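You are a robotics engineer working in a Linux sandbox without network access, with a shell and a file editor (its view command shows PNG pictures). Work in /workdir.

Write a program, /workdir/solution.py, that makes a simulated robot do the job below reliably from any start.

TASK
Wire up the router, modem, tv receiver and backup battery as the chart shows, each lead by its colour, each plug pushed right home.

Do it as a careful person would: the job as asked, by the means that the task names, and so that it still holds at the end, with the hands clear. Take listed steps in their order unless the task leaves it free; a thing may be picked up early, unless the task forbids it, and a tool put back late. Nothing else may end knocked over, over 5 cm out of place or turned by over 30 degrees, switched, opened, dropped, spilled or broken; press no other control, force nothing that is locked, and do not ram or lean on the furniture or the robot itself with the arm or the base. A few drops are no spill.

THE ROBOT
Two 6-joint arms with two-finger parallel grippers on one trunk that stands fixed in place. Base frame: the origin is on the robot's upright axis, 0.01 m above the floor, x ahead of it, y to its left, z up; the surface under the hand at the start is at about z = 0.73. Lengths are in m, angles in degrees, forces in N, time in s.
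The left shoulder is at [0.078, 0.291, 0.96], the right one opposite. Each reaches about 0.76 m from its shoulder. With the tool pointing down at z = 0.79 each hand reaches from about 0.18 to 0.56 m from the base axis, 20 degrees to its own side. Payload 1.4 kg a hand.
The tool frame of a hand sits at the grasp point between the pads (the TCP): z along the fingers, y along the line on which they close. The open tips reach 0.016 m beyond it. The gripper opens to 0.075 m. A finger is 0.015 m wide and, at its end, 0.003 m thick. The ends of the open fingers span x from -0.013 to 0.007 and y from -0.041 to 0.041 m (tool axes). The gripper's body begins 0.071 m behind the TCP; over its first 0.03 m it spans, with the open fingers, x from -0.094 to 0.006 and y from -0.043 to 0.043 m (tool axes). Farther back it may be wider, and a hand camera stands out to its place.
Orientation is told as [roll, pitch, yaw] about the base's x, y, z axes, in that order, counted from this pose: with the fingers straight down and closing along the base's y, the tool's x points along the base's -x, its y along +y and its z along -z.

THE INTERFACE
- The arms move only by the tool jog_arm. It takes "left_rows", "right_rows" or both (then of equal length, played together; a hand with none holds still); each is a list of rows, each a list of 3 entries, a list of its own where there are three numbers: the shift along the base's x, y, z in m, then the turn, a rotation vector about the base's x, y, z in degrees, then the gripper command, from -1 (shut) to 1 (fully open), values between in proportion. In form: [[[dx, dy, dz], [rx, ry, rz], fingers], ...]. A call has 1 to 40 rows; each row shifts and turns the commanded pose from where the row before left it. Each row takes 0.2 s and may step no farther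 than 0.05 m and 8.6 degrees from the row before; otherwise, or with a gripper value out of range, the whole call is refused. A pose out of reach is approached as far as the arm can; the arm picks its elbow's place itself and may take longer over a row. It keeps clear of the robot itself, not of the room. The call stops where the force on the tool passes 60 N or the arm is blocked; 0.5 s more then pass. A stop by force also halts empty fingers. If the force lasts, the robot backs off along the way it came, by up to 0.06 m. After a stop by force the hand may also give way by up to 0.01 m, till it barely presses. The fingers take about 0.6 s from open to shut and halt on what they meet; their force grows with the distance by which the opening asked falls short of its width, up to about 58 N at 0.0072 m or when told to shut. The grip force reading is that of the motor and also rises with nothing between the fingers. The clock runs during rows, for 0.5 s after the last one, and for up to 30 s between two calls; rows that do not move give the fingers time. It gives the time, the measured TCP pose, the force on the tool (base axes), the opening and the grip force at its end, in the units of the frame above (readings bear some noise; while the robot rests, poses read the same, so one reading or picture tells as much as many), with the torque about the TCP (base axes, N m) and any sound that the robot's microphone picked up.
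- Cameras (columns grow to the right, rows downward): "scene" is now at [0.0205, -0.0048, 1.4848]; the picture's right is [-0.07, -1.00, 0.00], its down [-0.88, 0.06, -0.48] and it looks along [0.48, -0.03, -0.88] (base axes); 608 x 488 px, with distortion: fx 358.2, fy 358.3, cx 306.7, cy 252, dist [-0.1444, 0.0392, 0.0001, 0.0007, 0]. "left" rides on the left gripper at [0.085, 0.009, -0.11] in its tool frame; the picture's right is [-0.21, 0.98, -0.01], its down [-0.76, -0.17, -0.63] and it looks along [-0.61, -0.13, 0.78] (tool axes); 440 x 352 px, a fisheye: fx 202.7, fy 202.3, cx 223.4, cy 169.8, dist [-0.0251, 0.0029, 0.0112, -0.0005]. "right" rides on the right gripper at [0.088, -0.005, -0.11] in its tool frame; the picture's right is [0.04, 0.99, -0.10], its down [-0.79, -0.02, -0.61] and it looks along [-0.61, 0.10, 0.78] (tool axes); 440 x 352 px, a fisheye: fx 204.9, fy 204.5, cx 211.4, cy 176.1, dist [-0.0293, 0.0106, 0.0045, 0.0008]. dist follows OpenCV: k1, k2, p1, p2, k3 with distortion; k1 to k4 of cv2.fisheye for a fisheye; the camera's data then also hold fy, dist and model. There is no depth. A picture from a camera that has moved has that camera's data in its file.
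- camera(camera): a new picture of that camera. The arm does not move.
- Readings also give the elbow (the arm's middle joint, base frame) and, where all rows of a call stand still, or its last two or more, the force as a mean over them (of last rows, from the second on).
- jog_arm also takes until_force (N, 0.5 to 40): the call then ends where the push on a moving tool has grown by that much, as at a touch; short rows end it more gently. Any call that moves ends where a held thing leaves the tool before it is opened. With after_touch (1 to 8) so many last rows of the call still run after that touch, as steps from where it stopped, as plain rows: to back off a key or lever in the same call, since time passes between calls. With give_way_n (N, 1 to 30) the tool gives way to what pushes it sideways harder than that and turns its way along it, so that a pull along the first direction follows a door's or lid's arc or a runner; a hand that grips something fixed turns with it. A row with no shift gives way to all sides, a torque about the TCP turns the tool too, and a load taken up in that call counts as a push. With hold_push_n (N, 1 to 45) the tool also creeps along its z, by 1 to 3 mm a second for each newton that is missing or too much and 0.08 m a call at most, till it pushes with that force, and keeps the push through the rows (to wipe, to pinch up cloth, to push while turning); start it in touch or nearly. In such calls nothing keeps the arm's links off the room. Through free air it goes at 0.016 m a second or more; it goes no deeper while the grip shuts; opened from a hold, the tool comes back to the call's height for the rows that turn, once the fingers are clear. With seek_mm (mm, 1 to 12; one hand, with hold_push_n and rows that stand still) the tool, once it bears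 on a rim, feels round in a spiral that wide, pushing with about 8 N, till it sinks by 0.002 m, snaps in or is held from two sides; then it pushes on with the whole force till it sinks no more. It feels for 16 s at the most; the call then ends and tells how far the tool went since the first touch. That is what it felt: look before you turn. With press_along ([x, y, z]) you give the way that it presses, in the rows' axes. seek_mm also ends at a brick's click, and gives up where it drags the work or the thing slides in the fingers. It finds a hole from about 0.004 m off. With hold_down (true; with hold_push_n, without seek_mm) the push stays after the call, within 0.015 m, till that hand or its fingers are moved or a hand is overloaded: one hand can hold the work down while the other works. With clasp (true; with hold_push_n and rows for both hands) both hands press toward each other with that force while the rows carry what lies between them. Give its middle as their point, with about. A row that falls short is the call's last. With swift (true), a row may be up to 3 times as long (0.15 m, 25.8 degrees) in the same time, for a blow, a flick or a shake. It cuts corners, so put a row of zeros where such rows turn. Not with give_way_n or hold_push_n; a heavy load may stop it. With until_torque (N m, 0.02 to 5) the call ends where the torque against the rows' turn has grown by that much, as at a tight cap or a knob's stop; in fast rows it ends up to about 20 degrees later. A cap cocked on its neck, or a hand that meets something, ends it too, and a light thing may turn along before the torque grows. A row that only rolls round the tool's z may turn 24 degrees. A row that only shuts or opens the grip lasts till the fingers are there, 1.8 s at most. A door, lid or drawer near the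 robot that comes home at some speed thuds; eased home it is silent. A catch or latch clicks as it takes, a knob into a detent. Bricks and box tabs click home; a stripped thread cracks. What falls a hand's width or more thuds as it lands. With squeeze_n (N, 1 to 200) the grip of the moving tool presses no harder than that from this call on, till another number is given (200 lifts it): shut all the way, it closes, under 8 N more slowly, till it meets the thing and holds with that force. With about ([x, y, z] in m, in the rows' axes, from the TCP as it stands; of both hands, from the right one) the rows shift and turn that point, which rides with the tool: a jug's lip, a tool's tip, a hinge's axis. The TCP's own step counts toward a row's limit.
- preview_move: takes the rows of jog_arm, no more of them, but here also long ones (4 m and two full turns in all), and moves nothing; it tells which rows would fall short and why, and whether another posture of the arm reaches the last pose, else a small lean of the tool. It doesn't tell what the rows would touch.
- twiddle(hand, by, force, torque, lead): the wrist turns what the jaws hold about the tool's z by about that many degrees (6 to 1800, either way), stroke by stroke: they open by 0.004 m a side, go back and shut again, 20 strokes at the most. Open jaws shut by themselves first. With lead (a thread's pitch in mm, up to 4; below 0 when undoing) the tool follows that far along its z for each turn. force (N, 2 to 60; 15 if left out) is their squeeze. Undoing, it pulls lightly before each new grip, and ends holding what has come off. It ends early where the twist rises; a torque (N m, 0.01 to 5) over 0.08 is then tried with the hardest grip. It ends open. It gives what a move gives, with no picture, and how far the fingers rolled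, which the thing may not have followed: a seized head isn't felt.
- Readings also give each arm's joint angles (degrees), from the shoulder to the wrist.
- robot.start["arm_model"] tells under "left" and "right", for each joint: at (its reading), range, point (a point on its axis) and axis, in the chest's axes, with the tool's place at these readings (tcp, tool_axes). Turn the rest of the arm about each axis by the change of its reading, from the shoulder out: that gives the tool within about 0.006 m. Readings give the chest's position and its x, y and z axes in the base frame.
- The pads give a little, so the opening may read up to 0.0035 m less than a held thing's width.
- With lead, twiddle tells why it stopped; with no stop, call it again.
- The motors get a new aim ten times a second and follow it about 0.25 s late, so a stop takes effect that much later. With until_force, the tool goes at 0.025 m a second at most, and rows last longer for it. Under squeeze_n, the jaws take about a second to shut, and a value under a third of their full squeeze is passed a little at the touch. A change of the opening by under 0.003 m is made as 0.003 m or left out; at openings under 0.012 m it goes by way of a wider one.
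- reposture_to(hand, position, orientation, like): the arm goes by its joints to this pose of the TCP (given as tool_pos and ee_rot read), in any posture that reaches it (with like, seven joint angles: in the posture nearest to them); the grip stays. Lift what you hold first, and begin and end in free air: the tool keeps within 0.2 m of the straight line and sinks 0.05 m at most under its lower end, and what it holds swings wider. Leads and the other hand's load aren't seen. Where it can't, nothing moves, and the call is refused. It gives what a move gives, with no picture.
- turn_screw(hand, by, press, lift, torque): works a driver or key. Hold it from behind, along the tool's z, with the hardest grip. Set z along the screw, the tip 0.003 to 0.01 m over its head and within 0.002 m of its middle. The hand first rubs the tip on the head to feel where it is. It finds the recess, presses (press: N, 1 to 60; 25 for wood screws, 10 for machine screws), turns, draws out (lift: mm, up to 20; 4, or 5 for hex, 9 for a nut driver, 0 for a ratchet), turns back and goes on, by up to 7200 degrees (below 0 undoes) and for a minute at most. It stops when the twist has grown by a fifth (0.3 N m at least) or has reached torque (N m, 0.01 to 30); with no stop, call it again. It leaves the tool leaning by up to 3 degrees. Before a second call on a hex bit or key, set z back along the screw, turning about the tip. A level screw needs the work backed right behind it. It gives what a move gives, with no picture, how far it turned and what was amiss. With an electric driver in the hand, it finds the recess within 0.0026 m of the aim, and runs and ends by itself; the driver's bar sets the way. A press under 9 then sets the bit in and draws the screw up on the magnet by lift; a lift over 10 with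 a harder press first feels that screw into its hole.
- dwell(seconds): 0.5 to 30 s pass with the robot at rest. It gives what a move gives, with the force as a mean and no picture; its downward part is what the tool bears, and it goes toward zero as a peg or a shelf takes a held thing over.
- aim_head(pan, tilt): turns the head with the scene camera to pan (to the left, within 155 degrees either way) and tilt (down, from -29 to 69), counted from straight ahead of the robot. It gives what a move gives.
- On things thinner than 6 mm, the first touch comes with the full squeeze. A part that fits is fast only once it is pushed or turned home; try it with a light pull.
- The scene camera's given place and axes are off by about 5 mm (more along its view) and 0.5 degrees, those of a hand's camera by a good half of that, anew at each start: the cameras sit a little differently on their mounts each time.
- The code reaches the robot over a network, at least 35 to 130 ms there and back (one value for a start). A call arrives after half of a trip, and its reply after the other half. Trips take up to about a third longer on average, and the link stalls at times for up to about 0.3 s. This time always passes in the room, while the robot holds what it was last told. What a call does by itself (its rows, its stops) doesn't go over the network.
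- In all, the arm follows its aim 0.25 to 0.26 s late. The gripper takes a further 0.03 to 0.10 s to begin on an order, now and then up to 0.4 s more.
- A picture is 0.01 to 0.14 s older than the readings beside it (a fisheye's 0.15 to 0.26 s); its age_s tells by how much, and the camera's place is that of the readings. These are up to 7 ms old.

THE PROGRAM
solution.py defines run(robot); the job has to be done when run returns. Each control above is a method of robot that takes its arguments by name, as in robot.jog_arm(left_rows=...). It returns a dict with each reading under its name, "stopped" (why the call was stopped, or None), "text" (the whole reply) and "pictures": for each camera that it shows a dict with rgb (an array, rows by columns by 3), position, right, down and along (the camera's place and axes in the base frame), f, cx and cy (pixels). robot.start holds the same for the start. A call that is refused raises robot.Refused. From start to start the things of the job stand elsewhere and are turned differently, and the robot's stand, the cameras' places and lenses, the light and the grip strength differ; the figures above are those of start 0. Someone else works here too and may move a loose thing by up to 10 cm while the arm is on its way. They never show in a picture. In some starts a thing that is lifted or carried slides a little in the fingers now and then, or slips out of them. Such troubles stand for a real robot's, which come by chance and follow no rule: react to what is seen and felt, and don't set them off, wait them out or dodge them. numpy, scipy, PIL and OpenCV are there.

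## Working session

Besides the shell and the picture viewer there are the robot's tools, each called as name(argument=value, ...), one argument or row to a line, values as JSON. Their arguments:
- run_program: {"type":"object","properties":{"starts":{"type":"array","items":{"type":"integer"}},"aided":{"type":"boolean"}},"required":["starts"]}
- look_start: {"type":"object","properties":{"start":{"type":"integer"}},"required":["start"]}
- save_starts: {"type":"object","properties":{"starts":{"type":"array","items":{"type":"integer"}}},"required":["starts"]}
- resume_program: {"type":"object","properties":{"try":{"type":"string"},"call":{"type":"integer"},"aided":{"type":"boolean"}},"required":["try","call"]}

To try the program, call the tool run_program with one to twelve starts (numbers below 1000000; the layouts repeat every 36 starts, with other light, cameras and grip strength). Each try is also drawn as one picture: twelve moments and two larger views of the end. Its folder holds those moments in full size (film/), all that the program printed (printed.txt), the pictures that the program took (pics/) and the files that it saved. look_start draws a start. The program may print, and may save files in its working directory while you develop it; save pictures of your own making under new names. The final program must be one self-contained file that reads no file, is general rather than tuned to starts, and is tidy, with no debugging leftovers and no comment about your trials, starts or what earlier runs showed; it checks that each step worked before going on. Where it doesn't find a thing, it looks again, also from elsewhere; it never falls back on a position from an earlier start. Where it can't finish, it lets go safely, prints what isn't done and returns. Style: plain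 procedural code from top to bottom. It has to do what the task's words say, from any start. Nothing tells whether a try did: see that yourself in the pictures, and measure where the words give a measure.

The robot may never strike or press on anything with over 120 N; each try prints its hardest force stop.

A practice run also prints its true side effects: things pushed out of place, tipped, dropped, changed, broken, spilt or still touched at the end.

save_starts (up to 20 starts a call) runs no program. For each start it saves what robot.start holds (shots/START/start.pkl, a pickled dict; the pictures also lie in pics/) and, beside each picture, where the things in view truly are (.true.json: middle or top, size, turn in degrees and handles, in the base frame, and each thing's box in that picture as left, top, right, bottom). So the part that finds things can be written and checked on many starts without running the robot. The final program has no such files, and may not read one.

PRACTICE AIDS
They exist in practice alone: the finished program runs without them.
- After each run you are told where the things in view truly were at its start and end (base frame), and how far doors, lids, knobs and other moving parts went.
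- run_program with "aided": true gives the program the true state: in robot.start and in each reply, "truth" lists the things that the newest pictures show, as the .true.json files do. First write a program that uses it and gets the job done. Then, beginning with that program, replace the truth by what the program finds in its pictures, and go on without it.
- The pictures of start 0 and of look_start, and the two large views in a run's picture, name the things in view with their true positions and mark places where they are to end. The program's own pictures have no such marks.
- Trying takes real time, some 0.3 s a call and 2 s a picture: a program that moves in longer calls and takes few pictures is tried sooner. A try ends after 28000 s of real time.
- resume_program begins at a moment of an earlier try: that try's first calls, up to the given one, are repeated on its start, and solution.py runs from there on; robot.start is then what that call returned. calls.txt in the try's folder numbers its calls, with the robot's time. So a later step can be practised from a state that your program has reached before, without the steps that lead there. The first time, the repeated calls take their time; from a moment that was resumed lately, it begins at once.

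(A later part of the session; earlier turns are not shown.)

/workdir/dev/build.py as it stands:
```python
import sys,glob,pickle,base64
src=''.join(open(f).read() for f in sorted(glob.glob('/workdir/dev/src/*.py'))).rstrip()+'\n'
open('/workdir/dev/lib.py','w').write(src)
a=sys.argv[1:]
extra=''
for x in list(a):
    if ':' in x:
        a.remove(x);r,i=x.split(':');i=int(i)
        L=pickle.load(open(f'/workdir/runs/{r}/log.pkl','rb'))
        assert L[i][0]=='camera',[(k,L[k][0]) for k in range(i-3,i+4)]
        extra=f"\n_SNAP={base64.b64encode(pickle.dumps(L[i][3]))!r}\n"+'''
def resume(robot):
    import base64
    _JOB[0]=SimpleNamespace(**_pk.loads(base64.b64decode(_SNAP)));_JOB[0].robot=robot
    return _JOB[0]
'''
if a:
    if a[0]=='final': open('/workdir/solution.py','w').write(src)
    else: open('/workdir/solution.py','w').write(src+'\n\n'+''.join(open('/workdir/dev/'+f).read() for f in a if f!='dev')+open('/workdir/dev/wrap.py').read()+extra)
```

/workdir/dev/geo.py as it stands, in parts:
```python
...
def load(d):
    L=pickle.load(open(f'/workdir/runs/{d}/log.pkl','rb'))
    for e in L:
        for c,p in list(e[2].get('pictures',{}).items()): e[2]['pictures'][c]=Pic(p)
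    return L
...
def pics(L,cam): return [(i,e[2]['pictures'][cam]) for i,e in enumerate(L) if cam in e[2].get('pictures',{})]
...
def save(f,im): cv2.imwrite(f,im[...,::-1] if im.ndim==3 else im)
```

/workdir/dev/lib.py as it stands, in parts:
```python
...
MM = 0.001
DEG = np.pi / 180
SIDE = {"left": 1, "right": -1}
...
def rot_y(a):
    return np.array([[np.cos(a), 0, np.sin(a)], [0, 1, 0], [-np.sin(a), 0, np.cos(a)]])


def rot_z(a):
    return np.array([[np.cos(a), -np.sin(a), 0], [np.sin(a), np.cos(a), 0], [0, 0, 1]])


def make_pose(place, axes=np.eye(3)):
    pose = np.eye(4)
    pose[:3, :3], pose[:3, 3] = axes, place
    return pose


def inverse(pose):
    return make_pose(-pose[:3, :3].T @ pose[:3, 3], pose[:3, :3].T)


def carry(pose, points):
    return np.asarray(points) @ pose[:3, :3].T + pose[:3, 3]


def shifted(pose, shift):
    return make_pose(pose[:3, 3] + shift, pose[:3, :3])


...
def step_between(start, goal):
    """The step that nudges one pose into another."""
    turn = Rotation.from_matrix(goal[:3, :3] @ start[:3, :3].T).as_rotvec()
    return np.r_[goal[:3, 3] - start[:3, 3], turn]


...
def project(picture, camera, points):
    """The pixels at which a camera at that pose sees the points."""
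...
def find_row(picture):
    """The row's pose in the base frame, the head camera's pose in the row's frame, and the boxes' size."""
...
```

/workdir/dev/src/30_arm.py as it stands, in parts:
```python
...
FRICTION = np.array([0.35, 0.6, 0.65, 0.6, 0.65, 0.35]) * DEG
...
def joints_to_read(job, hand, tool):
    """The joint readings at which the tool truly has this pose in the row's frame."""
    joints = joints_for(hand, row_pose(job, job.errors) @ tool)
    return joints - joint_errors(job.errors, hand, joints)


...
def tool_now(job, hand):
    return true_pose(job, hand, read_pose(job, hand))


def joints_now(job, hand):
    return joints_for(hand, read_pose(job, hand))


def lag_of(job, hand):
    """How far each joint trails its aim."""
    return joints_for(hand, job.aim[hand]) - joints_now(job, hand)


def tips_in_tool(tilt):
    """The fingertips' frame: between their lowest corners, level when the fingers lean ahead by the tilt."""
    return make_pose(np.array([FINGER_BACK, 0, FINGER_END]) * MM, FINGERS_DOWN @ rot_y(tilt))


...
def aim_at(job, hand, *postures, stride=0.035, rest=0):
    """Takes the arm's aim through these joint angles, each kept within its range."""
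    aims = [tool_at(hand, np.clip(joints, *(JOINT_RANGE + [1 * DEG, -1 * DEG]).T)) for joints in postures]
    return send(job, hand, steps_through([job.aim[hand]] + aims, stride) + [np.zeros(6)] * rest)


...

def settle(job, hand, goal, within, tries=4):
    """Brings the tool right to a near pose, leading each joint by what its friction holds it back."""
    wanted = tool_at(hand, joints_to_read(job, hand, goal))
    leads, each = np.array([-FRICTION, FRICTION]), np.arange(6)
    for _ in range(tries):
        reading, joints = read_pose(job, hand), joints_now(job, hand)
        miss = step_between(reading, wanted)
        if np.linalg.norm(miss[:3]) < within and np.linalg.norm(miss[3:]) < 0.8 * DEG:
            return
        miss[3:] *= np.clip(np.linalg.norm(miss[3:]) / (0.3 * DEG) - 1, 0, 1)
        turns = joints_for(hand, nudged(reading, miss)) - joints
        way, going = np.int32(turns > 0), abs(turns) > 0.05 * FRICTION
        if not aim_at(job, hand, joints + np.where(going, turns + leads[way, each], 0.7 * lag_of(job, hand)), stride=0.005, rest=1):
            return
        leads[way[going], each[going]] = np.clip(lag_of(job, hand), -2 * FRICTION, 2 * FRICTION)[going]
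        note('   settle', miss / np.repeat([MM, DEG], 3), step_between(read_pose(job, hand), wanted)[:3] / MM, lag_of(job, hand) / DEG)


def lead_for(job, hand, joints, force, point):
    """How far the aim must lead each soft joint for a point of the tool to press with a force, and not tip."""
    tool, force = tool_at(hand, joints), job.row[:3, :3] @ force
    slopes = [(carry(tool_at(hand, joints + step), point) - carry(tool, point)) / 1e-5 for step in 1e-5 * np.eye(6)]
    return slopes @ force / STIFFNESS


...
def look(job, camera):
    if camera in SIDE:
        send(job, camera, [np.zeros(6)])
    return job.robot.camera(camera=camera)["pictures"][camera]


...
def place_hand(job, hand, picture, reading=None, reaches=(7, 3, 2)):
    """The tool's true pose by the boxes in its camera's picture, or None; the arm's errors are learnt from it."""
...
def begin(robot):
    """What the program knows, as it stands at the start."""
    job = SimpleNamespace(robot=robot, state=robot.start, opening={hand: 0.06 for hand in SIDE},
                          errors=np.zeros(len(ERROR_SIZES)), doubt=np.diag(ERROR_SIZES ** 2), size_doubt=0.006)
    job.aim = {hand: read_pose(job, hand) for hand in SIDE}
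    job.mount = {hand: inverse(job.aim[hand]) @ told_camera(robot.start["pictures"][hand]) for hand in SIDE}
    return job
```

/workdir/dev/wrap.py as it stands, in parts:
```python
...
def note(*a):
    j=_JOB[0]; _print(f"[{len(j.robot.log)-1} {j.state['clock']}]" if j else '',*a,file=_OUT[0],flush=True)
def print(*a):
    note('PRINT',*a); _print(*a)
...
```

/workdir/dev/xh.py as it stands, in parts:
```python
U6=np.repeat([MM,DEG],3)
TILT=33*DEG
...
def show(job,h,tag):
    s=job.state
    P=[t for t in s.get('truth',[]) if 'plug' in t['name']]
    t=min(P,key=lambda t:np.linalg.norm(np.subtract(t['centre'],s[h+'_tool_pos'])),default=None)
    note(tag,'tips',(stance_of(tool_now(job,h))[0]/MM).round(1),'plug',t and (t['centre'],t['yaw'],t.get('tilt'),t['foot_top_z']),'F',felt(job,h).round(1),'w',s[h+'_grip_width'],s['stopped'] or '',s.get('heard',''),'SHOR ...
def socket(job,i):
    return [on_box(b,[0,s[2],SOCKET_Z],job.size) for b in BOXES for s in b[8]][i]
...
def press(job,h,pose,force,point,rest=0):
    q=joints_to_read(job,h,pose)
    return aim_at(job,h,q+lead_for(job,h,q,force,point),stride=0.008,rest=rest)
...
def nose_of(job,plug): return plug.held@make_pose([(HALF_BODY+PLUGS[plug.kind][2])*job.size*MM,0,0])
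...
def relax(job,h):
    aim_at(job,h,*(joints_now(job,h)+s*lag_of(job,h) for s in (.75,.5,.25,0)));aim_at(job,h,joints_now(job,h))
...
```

View /tmp/m.png

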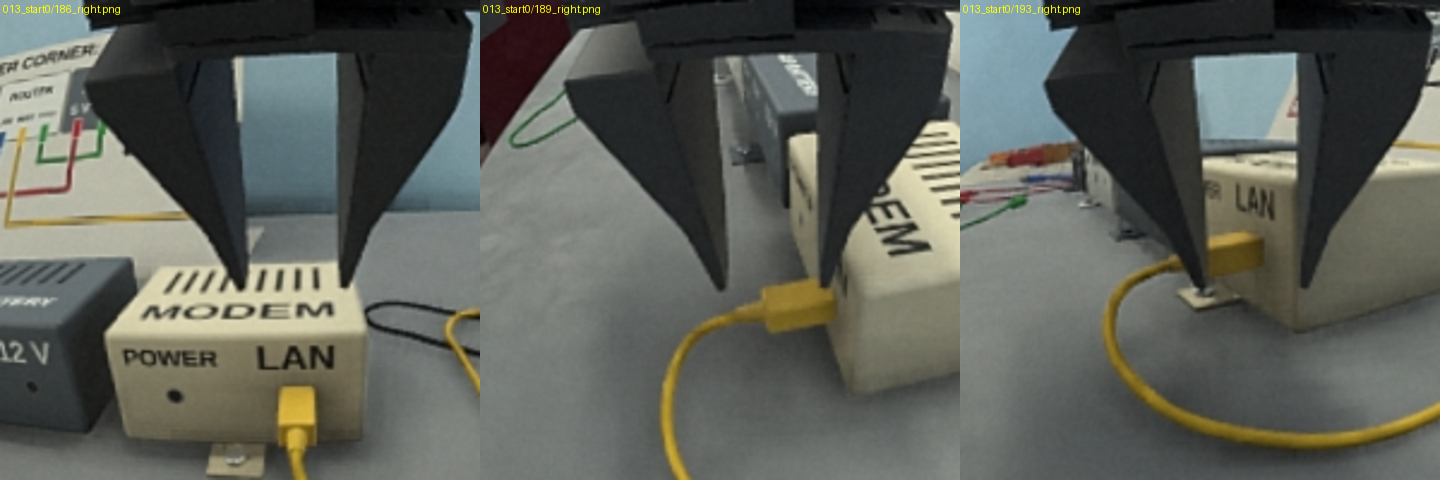

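```bash
cd /workdir/dev; python3 - <<'E'
s=open('src/30_arm.py').read()
a=s.index("def settle(");b=s.index("def lead_for")
s=s[:a]+'''def ease(job, hand, goal, lead=0.0, stride=0.005):
    """Takes the tool to a near pose, leading each joint by what its friction holds it back; tells the joints' ways."""
    joints = joints_to_read(job, hand, goal)
    ways = np.tanh((joints - joints_now(job, hand)) / (0.35 * FRICTION))
    aim_at(job, hand, joints + job.bias[hand] + ways * job.friction[hand] + lead, stride=stride)
    return ways


def settle(job, hand, goal, within, tries=2):
    """Eases the tool through free air till it is near enough to a pose, and learns how its joints lag."""
    for _ in range(tries):
        miss = step_between(tool_now(job, hand), goal)
        if np.linalg.norm(miss[:3]) < within and np.linalg.norm(miss[3:]) < 1.2 * DEG:
            return
        ways = ease(job, hand, goal)
        unforeseen = np.clip(lag_of(job, hand) - job.bias[hand] - ways * job.friction[hand], -FRICTION, FRICTION) * abs(ways)
        job.bias[hand] = np.clip(job.bias[hand] + 0.3 * unforeseen, -3 * FRICTION, 3 * FRICTION)
        job.friction[hand] = np.clip(job.friction[hand] + 0.12 * unforeseen * ways, 0.3 * FRICTION, 2.5 * FRICTION)


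'''+s[b:]
s=s.replace("    job.mount = {","    job.bias, job.friction = dict.fromkeys(SIDE, np.zeros(6)), dict.fromkeys(SIDE, 0.8 * FRICTION)\n    job.mount = {")
open('src/30_arm.py','w').write(s)
E
cat > x5.py <<'E'
def run(robot):
    job=resume(robot);h,i,kind=CASE;S=socket(job,i)
    job.bias, job.friction = dict.fromkeys(SIDE, np.zeros(6)), dict.fromkeys(SIDE, 0.8 * FRICTION)
    relax(job,h)
    T=place_hand(job,h,look(job,h));show(job,h,'home')
    plug=SimpleNamespace(kind=kind,held=inverse(T)@make_pose(S-[.0135,0,0]))
    note('held',step_between(np.eye(4),inverse(tips_in_tool(TILT))@plug.held)/U6)
    N=nose_of(job,plug);T0=tool_now(job,h)
    def out():
        T0=tool_now(job,h)
        for F in range(2,22,2):
            if (tool_now(job,h)@N)[0,3]<-.002: break
            press(job,h,shifted(T0,(tool_now(job,h)-T0)[:3,3]*[1,0,0]),[-F,0,0],N[:3,3])
        return F
    note('pulled',out(),job.state.get('heard'))
    def nose():
        T=place_hand(job,h,look(job,h));return T,((T@N)[:3,3]-S)/MM
    rng=np.random.default_rng(1)
    for dy,dz in ((0,0),(0,0),(0,0),(0,2),(0,-2),(2,0),(-2,0),(0,3),(0,-3),(3,0),(-3,0),(2,2),(-2,-2),(0,4),(0,-4),(0,0)):
        G=make_pose(S+np.array([-7,dy,dz])*MM)@inverse(N)
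        settle(job,h,G,1.5*MM)
        T,n0=nose();C=tool_now(job,h)@inverse(T)
        G=C@shifted(G,[.008,0,0]);q=joints_to_read(job,h,G)
        ease(job,h,G,lead_for(job,h,q,[1,0,0],N[:3,3]),.003)
        T,n1=nose()
        ease(job,h,tool_now(job,h),lead_for(job,h,q,[4,0,0],N[:3,3]))
        T,n2=nose()
        q=joints_now(job,h)+job.bias[h]
        aim_at(job,h,*[q+lead_for(job,h,q,[3,a*.7*np.cos(k*1.05),a*np.sin(k*1.05)],N[:3,3]) for k,a in enumerate(np.r_[np.linspace(2,5,18),np.linspace(5,0,6)])],stride=.05)
        T,n3=nose()
        note((dy,dz),n0.round(1),n1.round(1),n2.round(1),n3.round(1),job.state.get('heard',''))
        relax(job,h);out()
    note(job.bias[h]/FRICTION,job.friction[h]/FRICTION)
E
echo "CASE=('right',9,'network')" > xc.py; python3 - <<'E'
import pickle
for r in ('013_start0','008_start0'):
    L=pickle.load(open(f'/workdir/runs/{r}/log.pkl','rb'));print([(i,e[2].get('heard','c')) for i,e in enumerate(L) if e[0]=='camera' or 'heard' in e[2]])
E
```

```text
[(3, 'c'), (10, 'c'), (14, 'snap'), (16, 'c'), (20, 'c'), (24, 'c'), (27, 'c'), (31, 'c')]
[(4, 'c'), (11, 'c'), (12, 'snap'), (18, 'c'), (25, 'c'), (28, 'c')]
```

```bash
cd /workdir/dev; python3 build.py xh.py xc.py x5.py 013_start0:20
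```

```text
(no output)
```

resume_program(
  try="013_start0",
  call=151,
)

```text
start 0: the program ran to its end; ended at 493 s after 264 calls; force stops 0; side effects: net yellow lead b is still touched; picture: runs/014_start0/film.png
truly, at the start (base frame, m): blue lead middle [0.55, 0.386, 0.733]; blue network plug middle [0.45, 0.409, 0.736], turned 61.0 degrees; blue network plug middle [0.451, 0.438, 0.736], turned 70.0 degrees; red lead middle [0.471, 0.291, 0.732]; red round plug middle [0.323, 0.261, 0.736], turned 41.0 degrees; red flat plug middle [0.329, 0.346, 0.735], turned 81.0 degrees; green lead middle [0.313, 0.064, 0.733]; green round plug middle [0.321, 0.185, 0.736], turned -17.0 degrees; green round plug middle [0.402, 0.135, 0.736], turned -33.0 degrees; black lead middle [0.572, -0.394, 0.733]; black round plug middle [0.515, -0.462, 0.736], turned 103.0 degrees; black round plug middle [0.465, -0.444, 0.736], turned 119.0 degrees; yellow lead middle [0.501, -0.453, 0.735]; yellow network plug middle [0.349, -0.493, 0.736], turned 90.0 degrees; yellow network plug middle [0.345, -0.401, 0.736], turned 46.0 degrees
truly, at the end (base frame, m): blue lead middle [0.55, 0.386, 0.733]; blue network plug middle [0.45, 0.409, 0.736], turned 61.0 degrees; blue network plug middle [0.451, 0.438, 0.736], turned 70.0 degrees; red lead middle [0.471, 0.291, 0.732]; red round plug middle [0.323, 0.261, 0.736], turned 41.0 degrees; red flat plug middle [0.329, 0.346, 0.735], turned 81.0 degrees; green lead middle [0.313, 0.064, 0.733]; green round plug middle [0.321, 0.185, 0.736], turned -17.0 degrees; green round plug middle [0.402, 0.135, 0.736], turned -33.0 degrees; black lead middle [0.568, -0.392, 0.733]; black round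 plug middle [0.508, -0.47, 0.736], turned 113.0 degrees; black round plug middle [0.467, -0.443, 0.736], turned 123.0 degrees; yellow lead middle [0.477, -0.418, 0.737]; yellow network plug middle [0.34, -0.496, 0.736], turned 88.0 degrees; yellow network plug middle [0.436, -0.283, 0.755], turned -92.0 degrees; wiring chart middle [0.799, -0.046, 0.856], turned -95.0 degrees
```

```bash
cd /workdir/dev; cat ../runs/014_start0/out.txt | cut -d' ' -f2- | cut -c1-200; echo "CASE=('left',4,'round')" > xc.py; sed -i 's/S-\[.0135,0,0\]/S-[.0145,0,0]/' x5.py; python3 build.py xh.py xc.py x5.py 008_start0:18
```

```text
176.1] home tips [ -27.6 -261.8   23. ] plug None F [ 0.2  0.  -0.4] w 0.0132   
176.1] held [14.02  0.31  5.14 -0.17  1.12  0.36]
182.6] pulled 12 pop
200.6] (0, 0) [-3.7  0.7  1.9] [ 1.8 -0.5  1.1] [ 1.8 -0.5  1.1] [2.2 0.8 0.9] 
219.8] (0, 0) [-5.6 -1.3 -0. ] [0.9 0.6 2.6] [1.  0.7 2.6] [0.8 0.5 2.7] 
238.5] (0, 0) [-6.2 -0.6 -0.7] [ 1.3 -0.   1.8] [ 1.1 -0.1  1.8] [1.3 0.4 1.8] 
257.7] (0, 2) [-5.6 -1.2  3.1] [ 0.6 -0.1  4.4] [ 0.5 -0.1  4.3] [0.4 1.3 4.3] 
276.7] (0, -2) [-5.5  0.5 -0.7] [1.8 0.2 1. ] [1.9 0.2 1. ] [2.2 0.9 1. ] 
294.8] (2, 0) [-7.   0.2 -0.2] [1.  1.1 1.5] [1.3 1.  1.6] [1.7 0.9 1.3] 
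313.4] (-2, 0) [-7.6 -2.  -0.8] [ 0.1 -3.5  2. ] [ 0.4 -3.4  1.7] [1.2 0.8 2. ] 
332.9] (0, 3) [-5.2 -0.3  3.9] [ 0.3 -0.   6.1] [ 0.5 -0.   6.1] [ 0.8 -1.4  6. ] 
352.0] (0, -3) [-5.4 -0.9 -0.8] [4.1 0.2 0.7] [4.2 0.2 0.8] [5.7 0.3 0.9] 
375.1] (3, 0) [-5.9  1.4 -0.9] [0.6 2.2 0.8] [0.5 2.2 0.8] [1.9 0.7 1.3] 
394.2] (-3, 0) [-8.6 -5.  -0.2] [ 0.5 -3.5  1.2] [ 0.4 -3.4  1.3] [ 2.6 -0.   1.9] 
412.2] (2, 2) [-6.   0.8  1.8] [0.3 1.9 3.2] [0.3 1.9 3.5] [ 1.6 -0.4  3.9] 
430.0] (-2, -2) [-6.3 -1.8 -1.6] [ 0.7 -1.8 -0.8] [ 0.8 -1.8 -0.8] [3.2 0.1 0.6] 
450.0] (0, 4) [-6.6 -0.6  4.6] [0.9 0.4 4.2] [0.8 0.3 4.4] [-0.   1.7  4.7] 
469.0] (0, -4) [-4.7  1.1 -1.8] [3.8 0.5 0.6] [4.7 0.5 0.7] [4.7 0.3 0.7] 
488.9] (0, 0) [-6.6  0.4  0.4] [1.9 1.  2.4] [2.1 1.1 2.4] [ 2.  -0.1  2.4] 
492.6] [ 0.38  0.54 -0.37  1.82  0.48  0.47] [0.83 1.11 0.91 1.07 0.82 0.83]
```

resume_program(
  try="008_start0",
  call=85,
)

```text
start 0: the program ran to its end; ended at 410 s after 257 calls; force stops 0; side effects: net green lead b is still touched; picture: runs/015_start0/film.png
truly, at the start (base frame, m): blue lead middle [0.55, 0.386, 0.733]; blue network plug middle [0.45, 0.409, 0.736], turned 61.0 degrees; blue network plug middle [0.451, 0.438, 0.736], turned 70.0 degrees; red lead middle [0.471, 0.291, 0.732]; red round plug middle [0.323, 0.261, 0.736], turned 41.0 degrees; red flat plug middle [0.329, 0.346, 0.735], turned 81.0 degrees; green lead middle [0.313, 0.064, 0.733]; green round plug middle [0.321, 0.185, 0.736], turned -17.0 degrees; green round plug middle [0.402, 0.135, 0.736], turned -33.0 degrees; black lead middle [0.572, -0.394, 0.733]; black round plug middle [0.515, -0.462, 0.736], turned 103.0 degrees; black round plug middle [0.465, -0.444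, 0.736], turned 119.0 degrees; yellow lead middle [0.501, -0.453, 0.735]; yellow network plug middle [0.349, -0.493, 0.736], turned 90.0 degrees; yellow network plug middle [0.345, -0.401, 0.736], turned 46.0 degrees
truly, at the end (base frame, m): blue lead middle [0.55, 0.386, 0.733]; red lead middle [0.471, 0.291, 0.732]; red round plug middle [0.323, 0.261, 0.736], turned 41.0 degrees; green lead middle [0.312, 0.04, 0.739]; green round plug middle [0.331, 0.174, 0.736], turned -18.0 degrees; green round plug middle [0.445, 0.018, 0.754], turned -94.0 degrees; black lead middle [0.572, -0.394, 0.733]; black round plug middle [0.515, -0.462, 0.736], turned 103.0 degrees; black round plug middle [0.465, -0.444, 0.736], turned 119.0 degrees; yellow lead middle [0.501, -0.453, 0.735]; yellow network plug middle [0.349, -0.493, 0.736], turned 90.0 degrees; yellow network plug middle [0.345, -0.401, 0.736], turned 46.0 degrees; wiring chart middle [0.799, -0.046, 0.856], turned -95.0 degrees
```

```bash
cd /workdir/dev; cat ../runs/015_start0/out.txt | cut -d' ' -f2- | cut -c1-200
```

```text
103.8] home tips [-22.2  33.8  25.5] plug None F [ 0.1  0.1 -0.2] w 0.0111   
103.8] held [ 6.89 -0.32  3.05 -0.43 -3.86  0.32]
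110.2] pulled 12 pop
127.9] (0, 0) [-8.5  1.3 -4.2] [-1.4 -0.7  3.5] [-1.2 -0.8  2.4] [0.4 0.4 0.7] 
146.9] (0, 0) [-6.4  3.  -2.7] [-1.5 -2.9  5.8] [-1.5 -2.9  5.8] [-1.4  0.9  6.9] 
163.9] (0, 0) [-6.   0.8 -1.5] [-1.5 -1.4  5.1] [-1.4 -1.4  5. ] [-1.4 -0.3  7.1] 
180.2] (0, 2) [-4.   3.1  2.4] [-1.5  0.9  6.7] [-1.4  0.6  6.7] [-1.5  4.3  9.6] 
198.0] (0, -2) [-4.4  1.4  3.1] [-0.3 -1.5  0.3] [1.5 0.  0.2] [3.2 0.1 0. ] 
218.0] (2, 0) [-6.2  3.1 -0.2] [-1.4 -0.7  4.2] [-1.4 -0.7  5.1] [-1.4  0.2  5. ] 
234.3] (-2, 0) [-5.5  0.5 -0.9] [-1.4 -3.6  2.4] [-1.4 -3.6  2.5] [0.3 0.2 0.9] 
252.5] (0, 3) [-7.5  1.1  2.4] [-1.4 -1.   5.6] [-1.3 -0.8  5.5] [-1.5  1.   6.2] 
270.0] (0, -3) [-6.6  1.9 -1.5] [-0.5 -1.9 -0.1] [ 1.6 -0.   0.2] [ 2.9 -0.   0.1] 
291.2] (3, 0) [-8.   3.7 -0.7] [-0.2  0.7  1.5] [0.1 0.5 1.2] [1.1 0.2 0.5] 
309.7] (-3, 0) [-4.9 -0.8 -1.5] [-1.4 -5.   2.8] [-1.3 -5.1  2.5] [0.3 0.4 1.1] 
326.4] (2, 2) [-4.8  3.8  2.3] [-1.3  0.   4.6] [-1.4 -0.1  5.1] [-1.3  1.1  5.7] 
344.2] (-2, -2) [-3.5 -0.1  0.6] [-1.2 -1.7 -2.4] [-0.9 -1.3 -2.4] [ 2.6 -0.   0.2] 
365.1] (0, 4) [-6.9 -0.4  3.1] [-1.  -0.6  2.5] [-1.  -0.7  2.4] [0.2 0.5 1.3] 
384.1] (0, -4) [-4.5  0.6 -5. ] [-0.2  0.7 -1.5] [2.  0.  0.3] [2.5 0.  0.5] 
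404.9] (0, 0) [-5.9  0.4 -0.7] [ 0.3 -0.4  1.2] [ 1.1 -0.2  0.7] [2.1 0.  0.5] 
409.9] [ 0.37 -0.24 -0.6  -0.17  0.54  0.21] [0.92 1.79 1.06 0.94 0.98 0.89]
```

```bash
cd /workdir/dev; cat > d6.py <<'E'
from lib import *
from geo import *
ims=[]
for s in range(12):
    L=load(f'004_start{s}');ps=pics(L,'scene');i,pic=ps[1]
    row,head,size=find_row(pic)
    tr=[e[2]['truth'] for e in L[i:] if 'truth' in e[2]][0]
    t=[t for t in tr if 'chart' in t['name']][0]
    c=carry(inverse(row),t['centre']);yaw=(t['yaw']+90)*DEG-np.arctan2(row[1,0],row[0,0])
    print(s,round(size,3),c.round(3),round(yaw/DEG),t['size'],t.get('tilt'),L[0][2]['head pan, tilt'])
    if s in (0,2,4,9):
        g=np.stack(np.meshgrid([0],np.arange(.25,-.25,-.0007),np.arange(.16,-.14,-.0007),indexing='ij'),-1)[0].transpose(1,0,2)@(rot_z(yaw)@rot_y(abs(90-t.get('tilt',90))*DEG)).T+c
        uv=np.float32(project(pic,head,g));ims.append(cv2.remap(pic['rgb'],uv[...,0],uv[...,1],cv2.INTER_CUBIC))
save('/tmp/m.png',np.vstack([np.hstack(ims[i:i+2]) for i in range(0,len(ims),2)]))
E
python3 build.py; python3 d6.py
```

```text
Traceback (most recent call last):
  File "/workdir/dev/d6.py", line 8, in <module>
    t=[t for t in tr if 'chart' in t['name']][0]
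      ~~~~~~~~~~~~~~~~~~~~~~~~~~~~~~~~~~~~~~~^^^
IndexError: list index out of range
```

View /tmp/m.png

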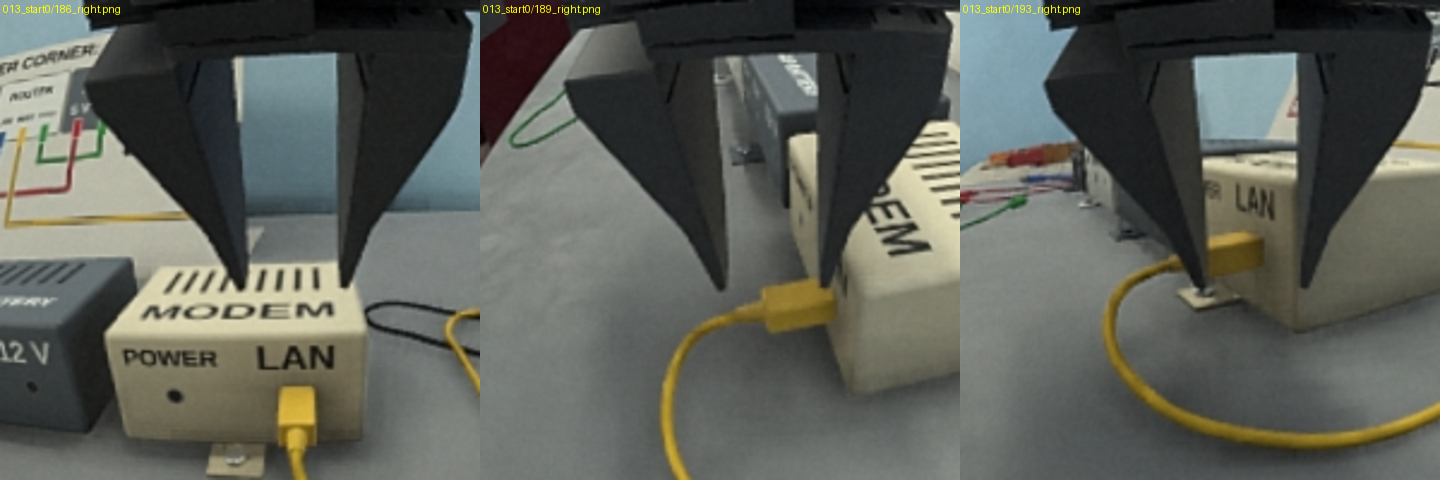

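```bash
cd /workdir/dev; ls; wc -l src/*; cat src/10_head.py src/20_row.py
```

```text
base0.py
base1.py
build.py
d1.py
d2.py
d3.py
d4.py
d5.py
d6.py
f1.py
f2.py
geo.py
k1.py
kin.py
kin0.py
last.sh
lib.py
m1.py
m2.py
m3.py
marks0.py
mont.py
ov.py
src
t1.py
wrap.py
x1.py
x2.py
x3.py
x4.py
x5.py
xc.py
xh.py
  127 src/10_head.py
  175 src/20_row.py
  350 src/30_arm.py
  170 src/40_plugs.py
  822 total
"""Wires up the router corner: five leads, ten plugs, four boxes that stand screwed down in a row.

Places are told in the row's frame: its origin lies on the table below the middle of the boxes'
fronts, x points into the boxes, y to the left and z up. Poses are 4 x 4 matrices.
"""
from types import SimpleNamespace

import cv2
import numpy as np
from PIL import Image, ImageDraw, ImageFont
from scipy.ndimage import map_coordinates
from scipy.optimize import least_squares
from scipy.spatial.transform import Rotation

MM = 0.001
DEG = np.pi / 180
SIDE = {"left": 1, "right": -1}


# ---------------------------------------------------------------- geometry

def rot_x(a):
    return np.array([[1, 0, 0], [0, np.cos(a), -np.sin(a)], [0, np.sin(a), np.cos(a)]])


def rot_y(a):
    return np.array([[np.cos(a), 0, np.sin(a)], [0, 1, 0], [-np.sin(a), 0, np.cos(a)]])


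def rot_z(a):
    return np.array([[np.cos(a), -np.sin(a), 0], [np.sin(a), np.cos(a), 0], [0, 0, 1]])


def make_pose(place, axes=np.eye(3)):
    pose = np.eye(4)
    pose[:3, :3], pose[:3, 3] = axes, place
    return pose


def inverse(pose):
    return make_pose(-pose[:3, :3].T @ pose[:3, 3], pose[:3, :3].T)


def carry(pose, points):
    return np.asarray(points) @ pose[:3, :3].T + pose[:3, 3]


def shifted(pose, shift):
    return make_pose(pose[:3, 3] + shift, pose[:3, :3])


def nudged(pose, step):
    """The pose shifted by step[:3] and turned in place by the rotation vector step[3:6]."""
    return make_pose(pose[:3, 3] + step[:3], cv2.Rodrigues(np.array(step[3:6], float))[0] @ pose[:3, :3])


def step_between(start, goal):
    """The step that nudges one pose into another."""
    turn = Rotation.from_matrix(goal[:3, :3] @ start[:3, :3].T).as_rotvec()
    return np.r_[goal[:3, 3] - start[:3, 3], turn]


def unit(vectors):
    return vectors / (np.linalg.norm(vectors, axis=-1, keepdims=True) + 1e-12)


def wrapped(angle):
    return (angle + np.pi) % (2 * np.pi) - np.pi


# ---------------------------------------------------------------- cameras

def project(picture, camera, points):
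    """The pixels at which a camera at that pose sees the points."""
    x, y, z = np.moveaxis((np.asarray(points) - camera[:3, 3]) @ camera[:3, :3], -1, 0)
    k = picture["dist"]
    if picture["model"] == "fisheye":
        radius = np.hypot(x, y) + 1e-12
        angle = np.minimum(np.arctan2(radius, z), 1.5)
        gain = angle * np.polyval([k[3], k[2], k[1], k[0], 1], angle ** 2) / radius
        u, v = x * gain, y * gain
    else:
        x, y = x / z, y / z
        r2 = x * x + y * y
        gain = np.polyval([k[4], k[1], k[0], 1], r2)
        u = x * gain + 2 * k[2] * x * y + k[3] * (r2 + 2 * x * x)
        v = y * gain + 2 * k[3] * x * y + k[2] * (r2 + 2 * y * y)
    return np.stack([picture["f"] * u + picture["cx"], picture["fy"] * v + picture["cy"]], -1)


def rays_of(picture, pixels):
    """Unit rays, in the camera's axes, through the pixels."""
    flat = (np.asarray(pixels, float) - [picture["cx"], picture["cy"]]) / [picture["f"], picture["fy"]]
    k = np.array(picture["dist"], float)
    if picture["model"] == "fisheye":
        radius = angle = np.linalg.norm(flat, axis=-1, keepdims=True) + 1e-12
        for _ in range(8):
            angle = radius / np.polyval([k[3], k[2], k[1], k[0], 1], angle ** 2)
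        return np.concatenate([flat / radius * np.sin(angle), np.cos(angle)], -1)
    flat = cv2.undistortPointsIter(flat.reshape(-1, 1, 2), np.eye(3), k, None, None, (3, 20, 1e-9)).reshape(flat.shape)
    return unit(np.concatenate([flat, np.ones_like(flat[..., :1])], -1))


def told_camera(picture):
    """The camera's pose in the base frame as the picture's data tell it."""
    axes = np.column_stack([picture["right"], picture["down"], picture["along"]])
    return make_pose(picture["position"], Rotation.from_matrix(axes).as_matrix())


def grey_of(picture):
    return picture["rgb"].astype(np.float32) @ np.float32([0.3, 0.59, 0.11])


def sample(image, pixels):
    """The image's values at a two-dimensional array of pixels."""
    pixels = np.float32(pixels)
    return cv2.remap(image, pixels[..., 0], pixels[..., 1], cv2.INTER_LINEAR, borderMode=cv2.BORDER_REPLICATE)


def paint_hull(mask, pixels, value=1):
    cv2.fillConvexPoly(mask, cv2.convexHull(np.int32(np.round(np.clip(pixels, -4000, 4000) * 16))), value, shift=4)


def corners(xs, ys, zs):
    return np.array([[x, y, z] for x in xs for y in ys for z in zs], float)


# ---------------------------------------------------------------- the row of boxes

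# The boxes keep their middles whatever their size. Millimetres at size 1:
# name, middle y, width, depth, height, shade, the name's (y, depth, width, height) on the lid,
# the same for the vents, and the sockets from left to right as (label, kind, y).
BOXES = [
    ("TV RECEIVER", 235, 110, 100, 58.7, 35, (0.4, 24.4, 86.6, 9.5), None,
     [("POWER", "round", 26.2), ("LAN", "network", -26.35)]),
    ("ROUTER", 85, 150, 100, 58.7, 190, (-0.2, 24.4, 113.4, 20.2), (2.2, 68.7, 104.8, 37),
     [("LAN", "network", 50.6), ("WAN", "network", 0), ("POWER", "round", -50.6)]),
    ("BACKUP BATTERY", -85, 150, 100, 62.9, 70, (-1, 24, 117, 9.7), (2.2, 68.7, 104.8, 37),
     [("5 V", "flat", 50.5), ("9 V", "round", 0), ("12 V", "round", -50.5)]),
    ("MODEM", -235, 110, 90, 58.7, 160, (0.8, 21.9, 84.4, 16.4), (1.9, 62.1, 76.9, 33.1),
     [("POWER", "round", 26.65), ("LAN", "network", -25.75)]),
]
LABELS = {"POWER": (0.1, 39.8, 8), "LAN": (0, 30.6, 10.7), "WAN": (0.8, 36, 11),
          "5 V": (0.25, 23.5, 11), "9 V": (0, 23.1, 11), "12 V": (-0.2, 31.8, 11)}
MOUTHS = {"round": (6.2, 6.2), "network": (13, 9.3), "flat": (13.3, 5.4)}
SOCKET_Z, LABEL_Z = 28, 46.9
DOTS_PER_MM = 4


def draw_mark(what, width, height, shade, margin):
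    """A drawing of a socket, the vents or a word, with a margin of the box's shade round it."""
    shape = round((height + 2 * margin) * DOTS_PER_MM), round((width + 2 * margin) * DOTS_PER_MM)
    y, x = (np.indices(shape) - (np.reshape(shape, (2, 1, 1)) - 1) / 2) / DOTS_PER_MM
    outside = np.hypot(x, y) - width / 2 if what == "round" else np.maximum(abs(x) - width / 2, abs(y) - height / 2)
    drawing = np.full(shape, shade, np.float32)
    if what in MOUTHS:
        drawing[outside < 0.5] = 130
        drawing[outside < 0] = 25
    elif what == "vents":
        pitch = width * 0.12
        drawing[(outside < 0) & (abs(x - np.round(x / pitch) * pitch) < width / 52)] = 25
    else:
        word = Image.new("L", (1300, 200))
        ImageDraw.Draw(word).text((20, 20), what, font=ImageFont.load_default(120), fill=255, stroke_width=3)
        ink = np.pad(np.float32(word.crop(word.getbbox())) / 255, 1)
        ink = sample(ink, np.dstack([(x / width + 0.5) * (ink.shape[1] - 2), (y / height + 0.5) * (ink.shape[0] - 2)]) + 0.5)
        drawing += ink * ((200 if shade < 100 else 25) - shade)
    return cv2.GaussianBlur(drawing, (0, 0), 0.3 * DOTS_PER_MM)


def on_box(box, offset, size):
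    """The place of a point given in mm from the foot of the middle of a box's front."""
    middle = np.array([box[3] / 2, 0, 0])
    return ([0, box[1], 0] + middle + (offset - middle) * size) * MM


def list_marks():
    """All that is printed on the boxes or cut into them, as flat marks that a camera can be placed by."""
    marks = []
    for box in BOXES:
        name, _, _, _, height, shade, title, vents, sockets = box
        front = dict(box=box, down=np.array([0, 0, -1.0]), out=np.array([-1.0, 0, 0]))
        lid = dict(box=box, down=np.array([-1.0, 0, 0]), out=np.array([0, 0, 1.0]))
        for label, kind, y in sockets:
            shift, *extent = LABELS[label]
            marks.append(SimpleNamespace(offset=[0, y, SOCKET_Z], drawing=draw_mark(kind, *MOUTHS[kind], shade, 4), **front))
            marks.append(SimpleNamespace(offset=[0, y + shift, LABEL_Z], drawing=draw_mark(label, *extent, shade, 4), **front))
        for what, spot in ((name, title), ("vents", vents)):
            if spot:
                marks.append(SimpleNamespace(offset=[spot[1], spot[0], height], drawing=draw_mark(what, *spot[2:], shade, 8), **lid))
    return marks


MARKS = list_marks()


def box_corners(box, size, margin=0.0):
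    """The corners of a box, grown by a margin in mm."""
    _, _, width, depth, height = box[:5]
    return on_box(box, corners((-margin, depth + margin), (-width / 2 - margin, width / 2 + margin), (0, height + margin)), size)


def peak_of(scores):
    """Where a map of scores peaks, to a fraction of a pixel, and how high."""
    j, i = np.add(np.unravel_index(scores[1:-1, 1:-1].argmax(), np.subtract(scores.shape, 2)), 1)
    s = scores[j - 1:j + 2, i - 1:i + 2]
    twist = (s[2, 2] + s[0, 0] - s[2, 0] - s[0, 2]) / 4
    bend = np.array([[s[1, 2] + s[1, 0] - 2 * s[1, 1], twist], [twist, s[2, 1] + s[0, 1] - 2 * s[1, 1]]])
    if np.linalg.det(bend) <= 1e-9:
        return np.array([i, j]), 0.0
    return [i, j] - np.clip(np.linalg.solve(bend, [s[1, 2] - s[1, 0], s[2, 1] - s[0, 1]]) / 2, -1, 1), s[1, 1]


def match_mark(picture, grey, camera, mark, size, reach, free=None):
    """The pixel, within reach of where it is expected, at which a mark shows, and how well it matches."""
    middle, right = on_box(mark.box, mark.offset, size), np.array([0, -1.0, 0])
    view = camera[:3, 3] - middle
    if unit(view) @ mark.out < 0.2 or -unit(view) @ camera[:3, 2] < 0.45:
        return None, 0.0
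    dot = size * MM / DOTS_PER_MM
    half = (np.array(mark.drawing.shape[::-1]) - 1) / 2
    frame = project(picture, camera, middle + corners((-1, 0, 1), (-1, 0, 1), [0])[:, :2] * half * dot @ [right, mark.down])
    x0, y0 = np.maximum(np.floor(frame.min(0)), 0).astype(int)
    x1, y1 = np.minimum(np.ceil(frame.max(0)) + 1, grey.shape[::-1]).astype(int)
    if x1 - x0 < 4 or y1 - y0 < 4:
        return None, 0.0
    rays = rays_of(picture, np.dstack(np.meshgrid(range(x0, x1), range(y0, y1)))) @ camera[:3, :3].T
    dots = (view - rays * (view @ mark.out / (rays @ mark.out))[..., None]) @ np.transpose([right, mark.down]) / dot
    inside = (abs(dots) < half).all(-1)
    usable = inside if free is None else inside & free[y0:y1, x0:x1]
    if usable.sum() < max(25, 0.5 * inside.sum()):
        return None, 0.0
    expected = sample(mark.drawing, cv2.resize(dots + half, None, fx=3, fy=3))
    expected = cv2.GaussianBlur(cv2.resize(expected, (x1 - x0, y1 - y0), interpolation=cv2.INTER_AREA), (0, 0), 0.8)
    window = np.pad(grey, reach, mode="edge")[y0:y1 + 2 * reach, x0:x1 + 2 * reach]
    scores = cv2.matchTemplate(window, expected, cv2.TM_CCOEFF_NORMED, mask=np.uint8(usable))
    shift, score = peak_of(np.where(abs(scores) <= 1, scores, 0))
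    return frame[4] + shift - reach, score


def agreeing_turn(picture, camera, places, pixels):
    """The turn of the camera that most of some roughly matched marks agree on, and which these are."""
    wanted, seen = unit(places - camera[:3, 3]), rays_of(picture, pixels) @ camera[:3, :3].T
    turns = [Rotation.align_vectors(wanted[[i, j]], seen[[i, j]])[0] for i in range(len(places)) for j in range(i)
             if seen[i] @ seen[j] < 0.9999]
    turns = [Rotation.identity()] + [turn for turn in turns if turn.magnitude() < 0.22]
    misses = np.array([np.linalg.norm(turn.apply(seen) - wanted, axis=1) for turn in turns])
    best = np.exp(-(misses / 0.025) ** 2).sum(1).argmax()
    return turns[best].as_rotvec(), misses[best] < 0.04


def place_camera(picture, guess, size, reaches, free=None, slack=0.03, size_slack=1e-6):
    """Finds a camera's pose in the row's frame, and the boxes' size, by the marks that it sees."""
    grey, camera, first_size = grey_of(picture), guess, size
    for reach in reaches:
        found = [(mark, *match_mark(picture, grey, camera, mark, size, reach, free)) for mark in MARKS]
        found = [match for match in found if match[2] > (0.55 if reach > 3 else 0.68)]
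        if len(found) < 4:
            return None
        origins = np.array([on_box(mark.box, mark.offset, 0) for mark, _, _ in found])
        spans = np.array([on_box(mark.box, mark.offset, 1) for mark, _, _ in found]) - origins
        pixels = np.array([pixel for _, pixel, _ in found])
        if reach > 10:
            turn, agree = agreeing_turn(picture, camera, origins + size * spans, pixels)
            camera, origins, spans, pixels = nudged(camera, np.r_[0, 0, 0, turn]), origins[agree], spans[agree], pixels[agree]

        def misfit(x):
            seen = project(picture, nudged(guess, x), origins + (first_size + x[6]) * spans)
            return np.r_[(seen - pixels).ravel(), 0.15 * x / np.repeat([slack, 4 * slack, size_slack], [3, 3, 1])]

        fit = least_squares(misfit, np.r_[step_between(guess, camera), size - first_size],
                            loss="cauchy", f_scale=min(2, 0.2 * reach), x_scale=[0.01] * 6 + [size_slack])
        camera, size = nudged(guess, fit.x), first_size + fit.x[6]
    good = np.linalg.norm(fit.fun[:-7].reshape(-1, 2), axis=1) < 0.6
    if good.sum() < max(5, 0.5 * len(good)):
        return None
    return SimpleNamespace(camera=camera, size=size, marks=good.sum(), score=sum(m[2] for m, ok in zip(found, good) if ok),
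                           spread=0.15 ** 2 * np.linalg.inv(fit.jac.T @ fit.jac))


def find_row(picture):
    """The row's pose in the base frame, the head camera's pose in the row's frame, and the boxes' size."""
    told, grey, cell = told_camera(picture), cv2.GaussianBlur(grey_of(picture), (0, 0), 1), 4 * MM
    pattern = np.full((36, 160), 120, np.float32)
    for box in BOXES:
        paint_hull(pattern, (box_corners(box, 0.98)[:, 1::-1] + [0.32, 0.02]) / cell, 1.15 * box[5])
    grid = corners(np.arange(0.25, 0.9, cell), np.arange(-0.7, 0.7, cell), [0.8])
    grid = grid.reshape(-1, len(np.arange(-0.7, 0.7, cell)), 3)
    options = []
    for yaw in np.arange(-30, 31, 2) * DEG:
        top_view = sample(grey, project(picture, told, grid @ rot_z(yaw).T))
        _, score, _, (i, j) = cv2.minMaxLoc(cv2.matchTemplate(top_view, pattern, cv2.TM_CCOEFF_NORMED))
        options.append((score, make_pose(rot_z(yaw) @ (grid[j, i] + [0.02, 0.32, -0.058]), rot_z(yaw))))
    guess = inverse(max(options, key=lambda option: option[0])[1]) @ told
    fits = [place_camera(picture, guess, size, (6, 3, 2), slack=0.01, size_slack=0.03) for size in (0.92, 0.96, 1.0, 1.04, 1.08)]
    fit = max(filter(None, fits), key=lambda fit: fit.score, default=None)
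    if fit is None:
        return None
    row = told @ inverse(fit.camera)
    return make_pose(row[:3, 3], rot_z(np.arctan2(-row[0, 1], row[1, 1]))), fit.camera, fit.size
```

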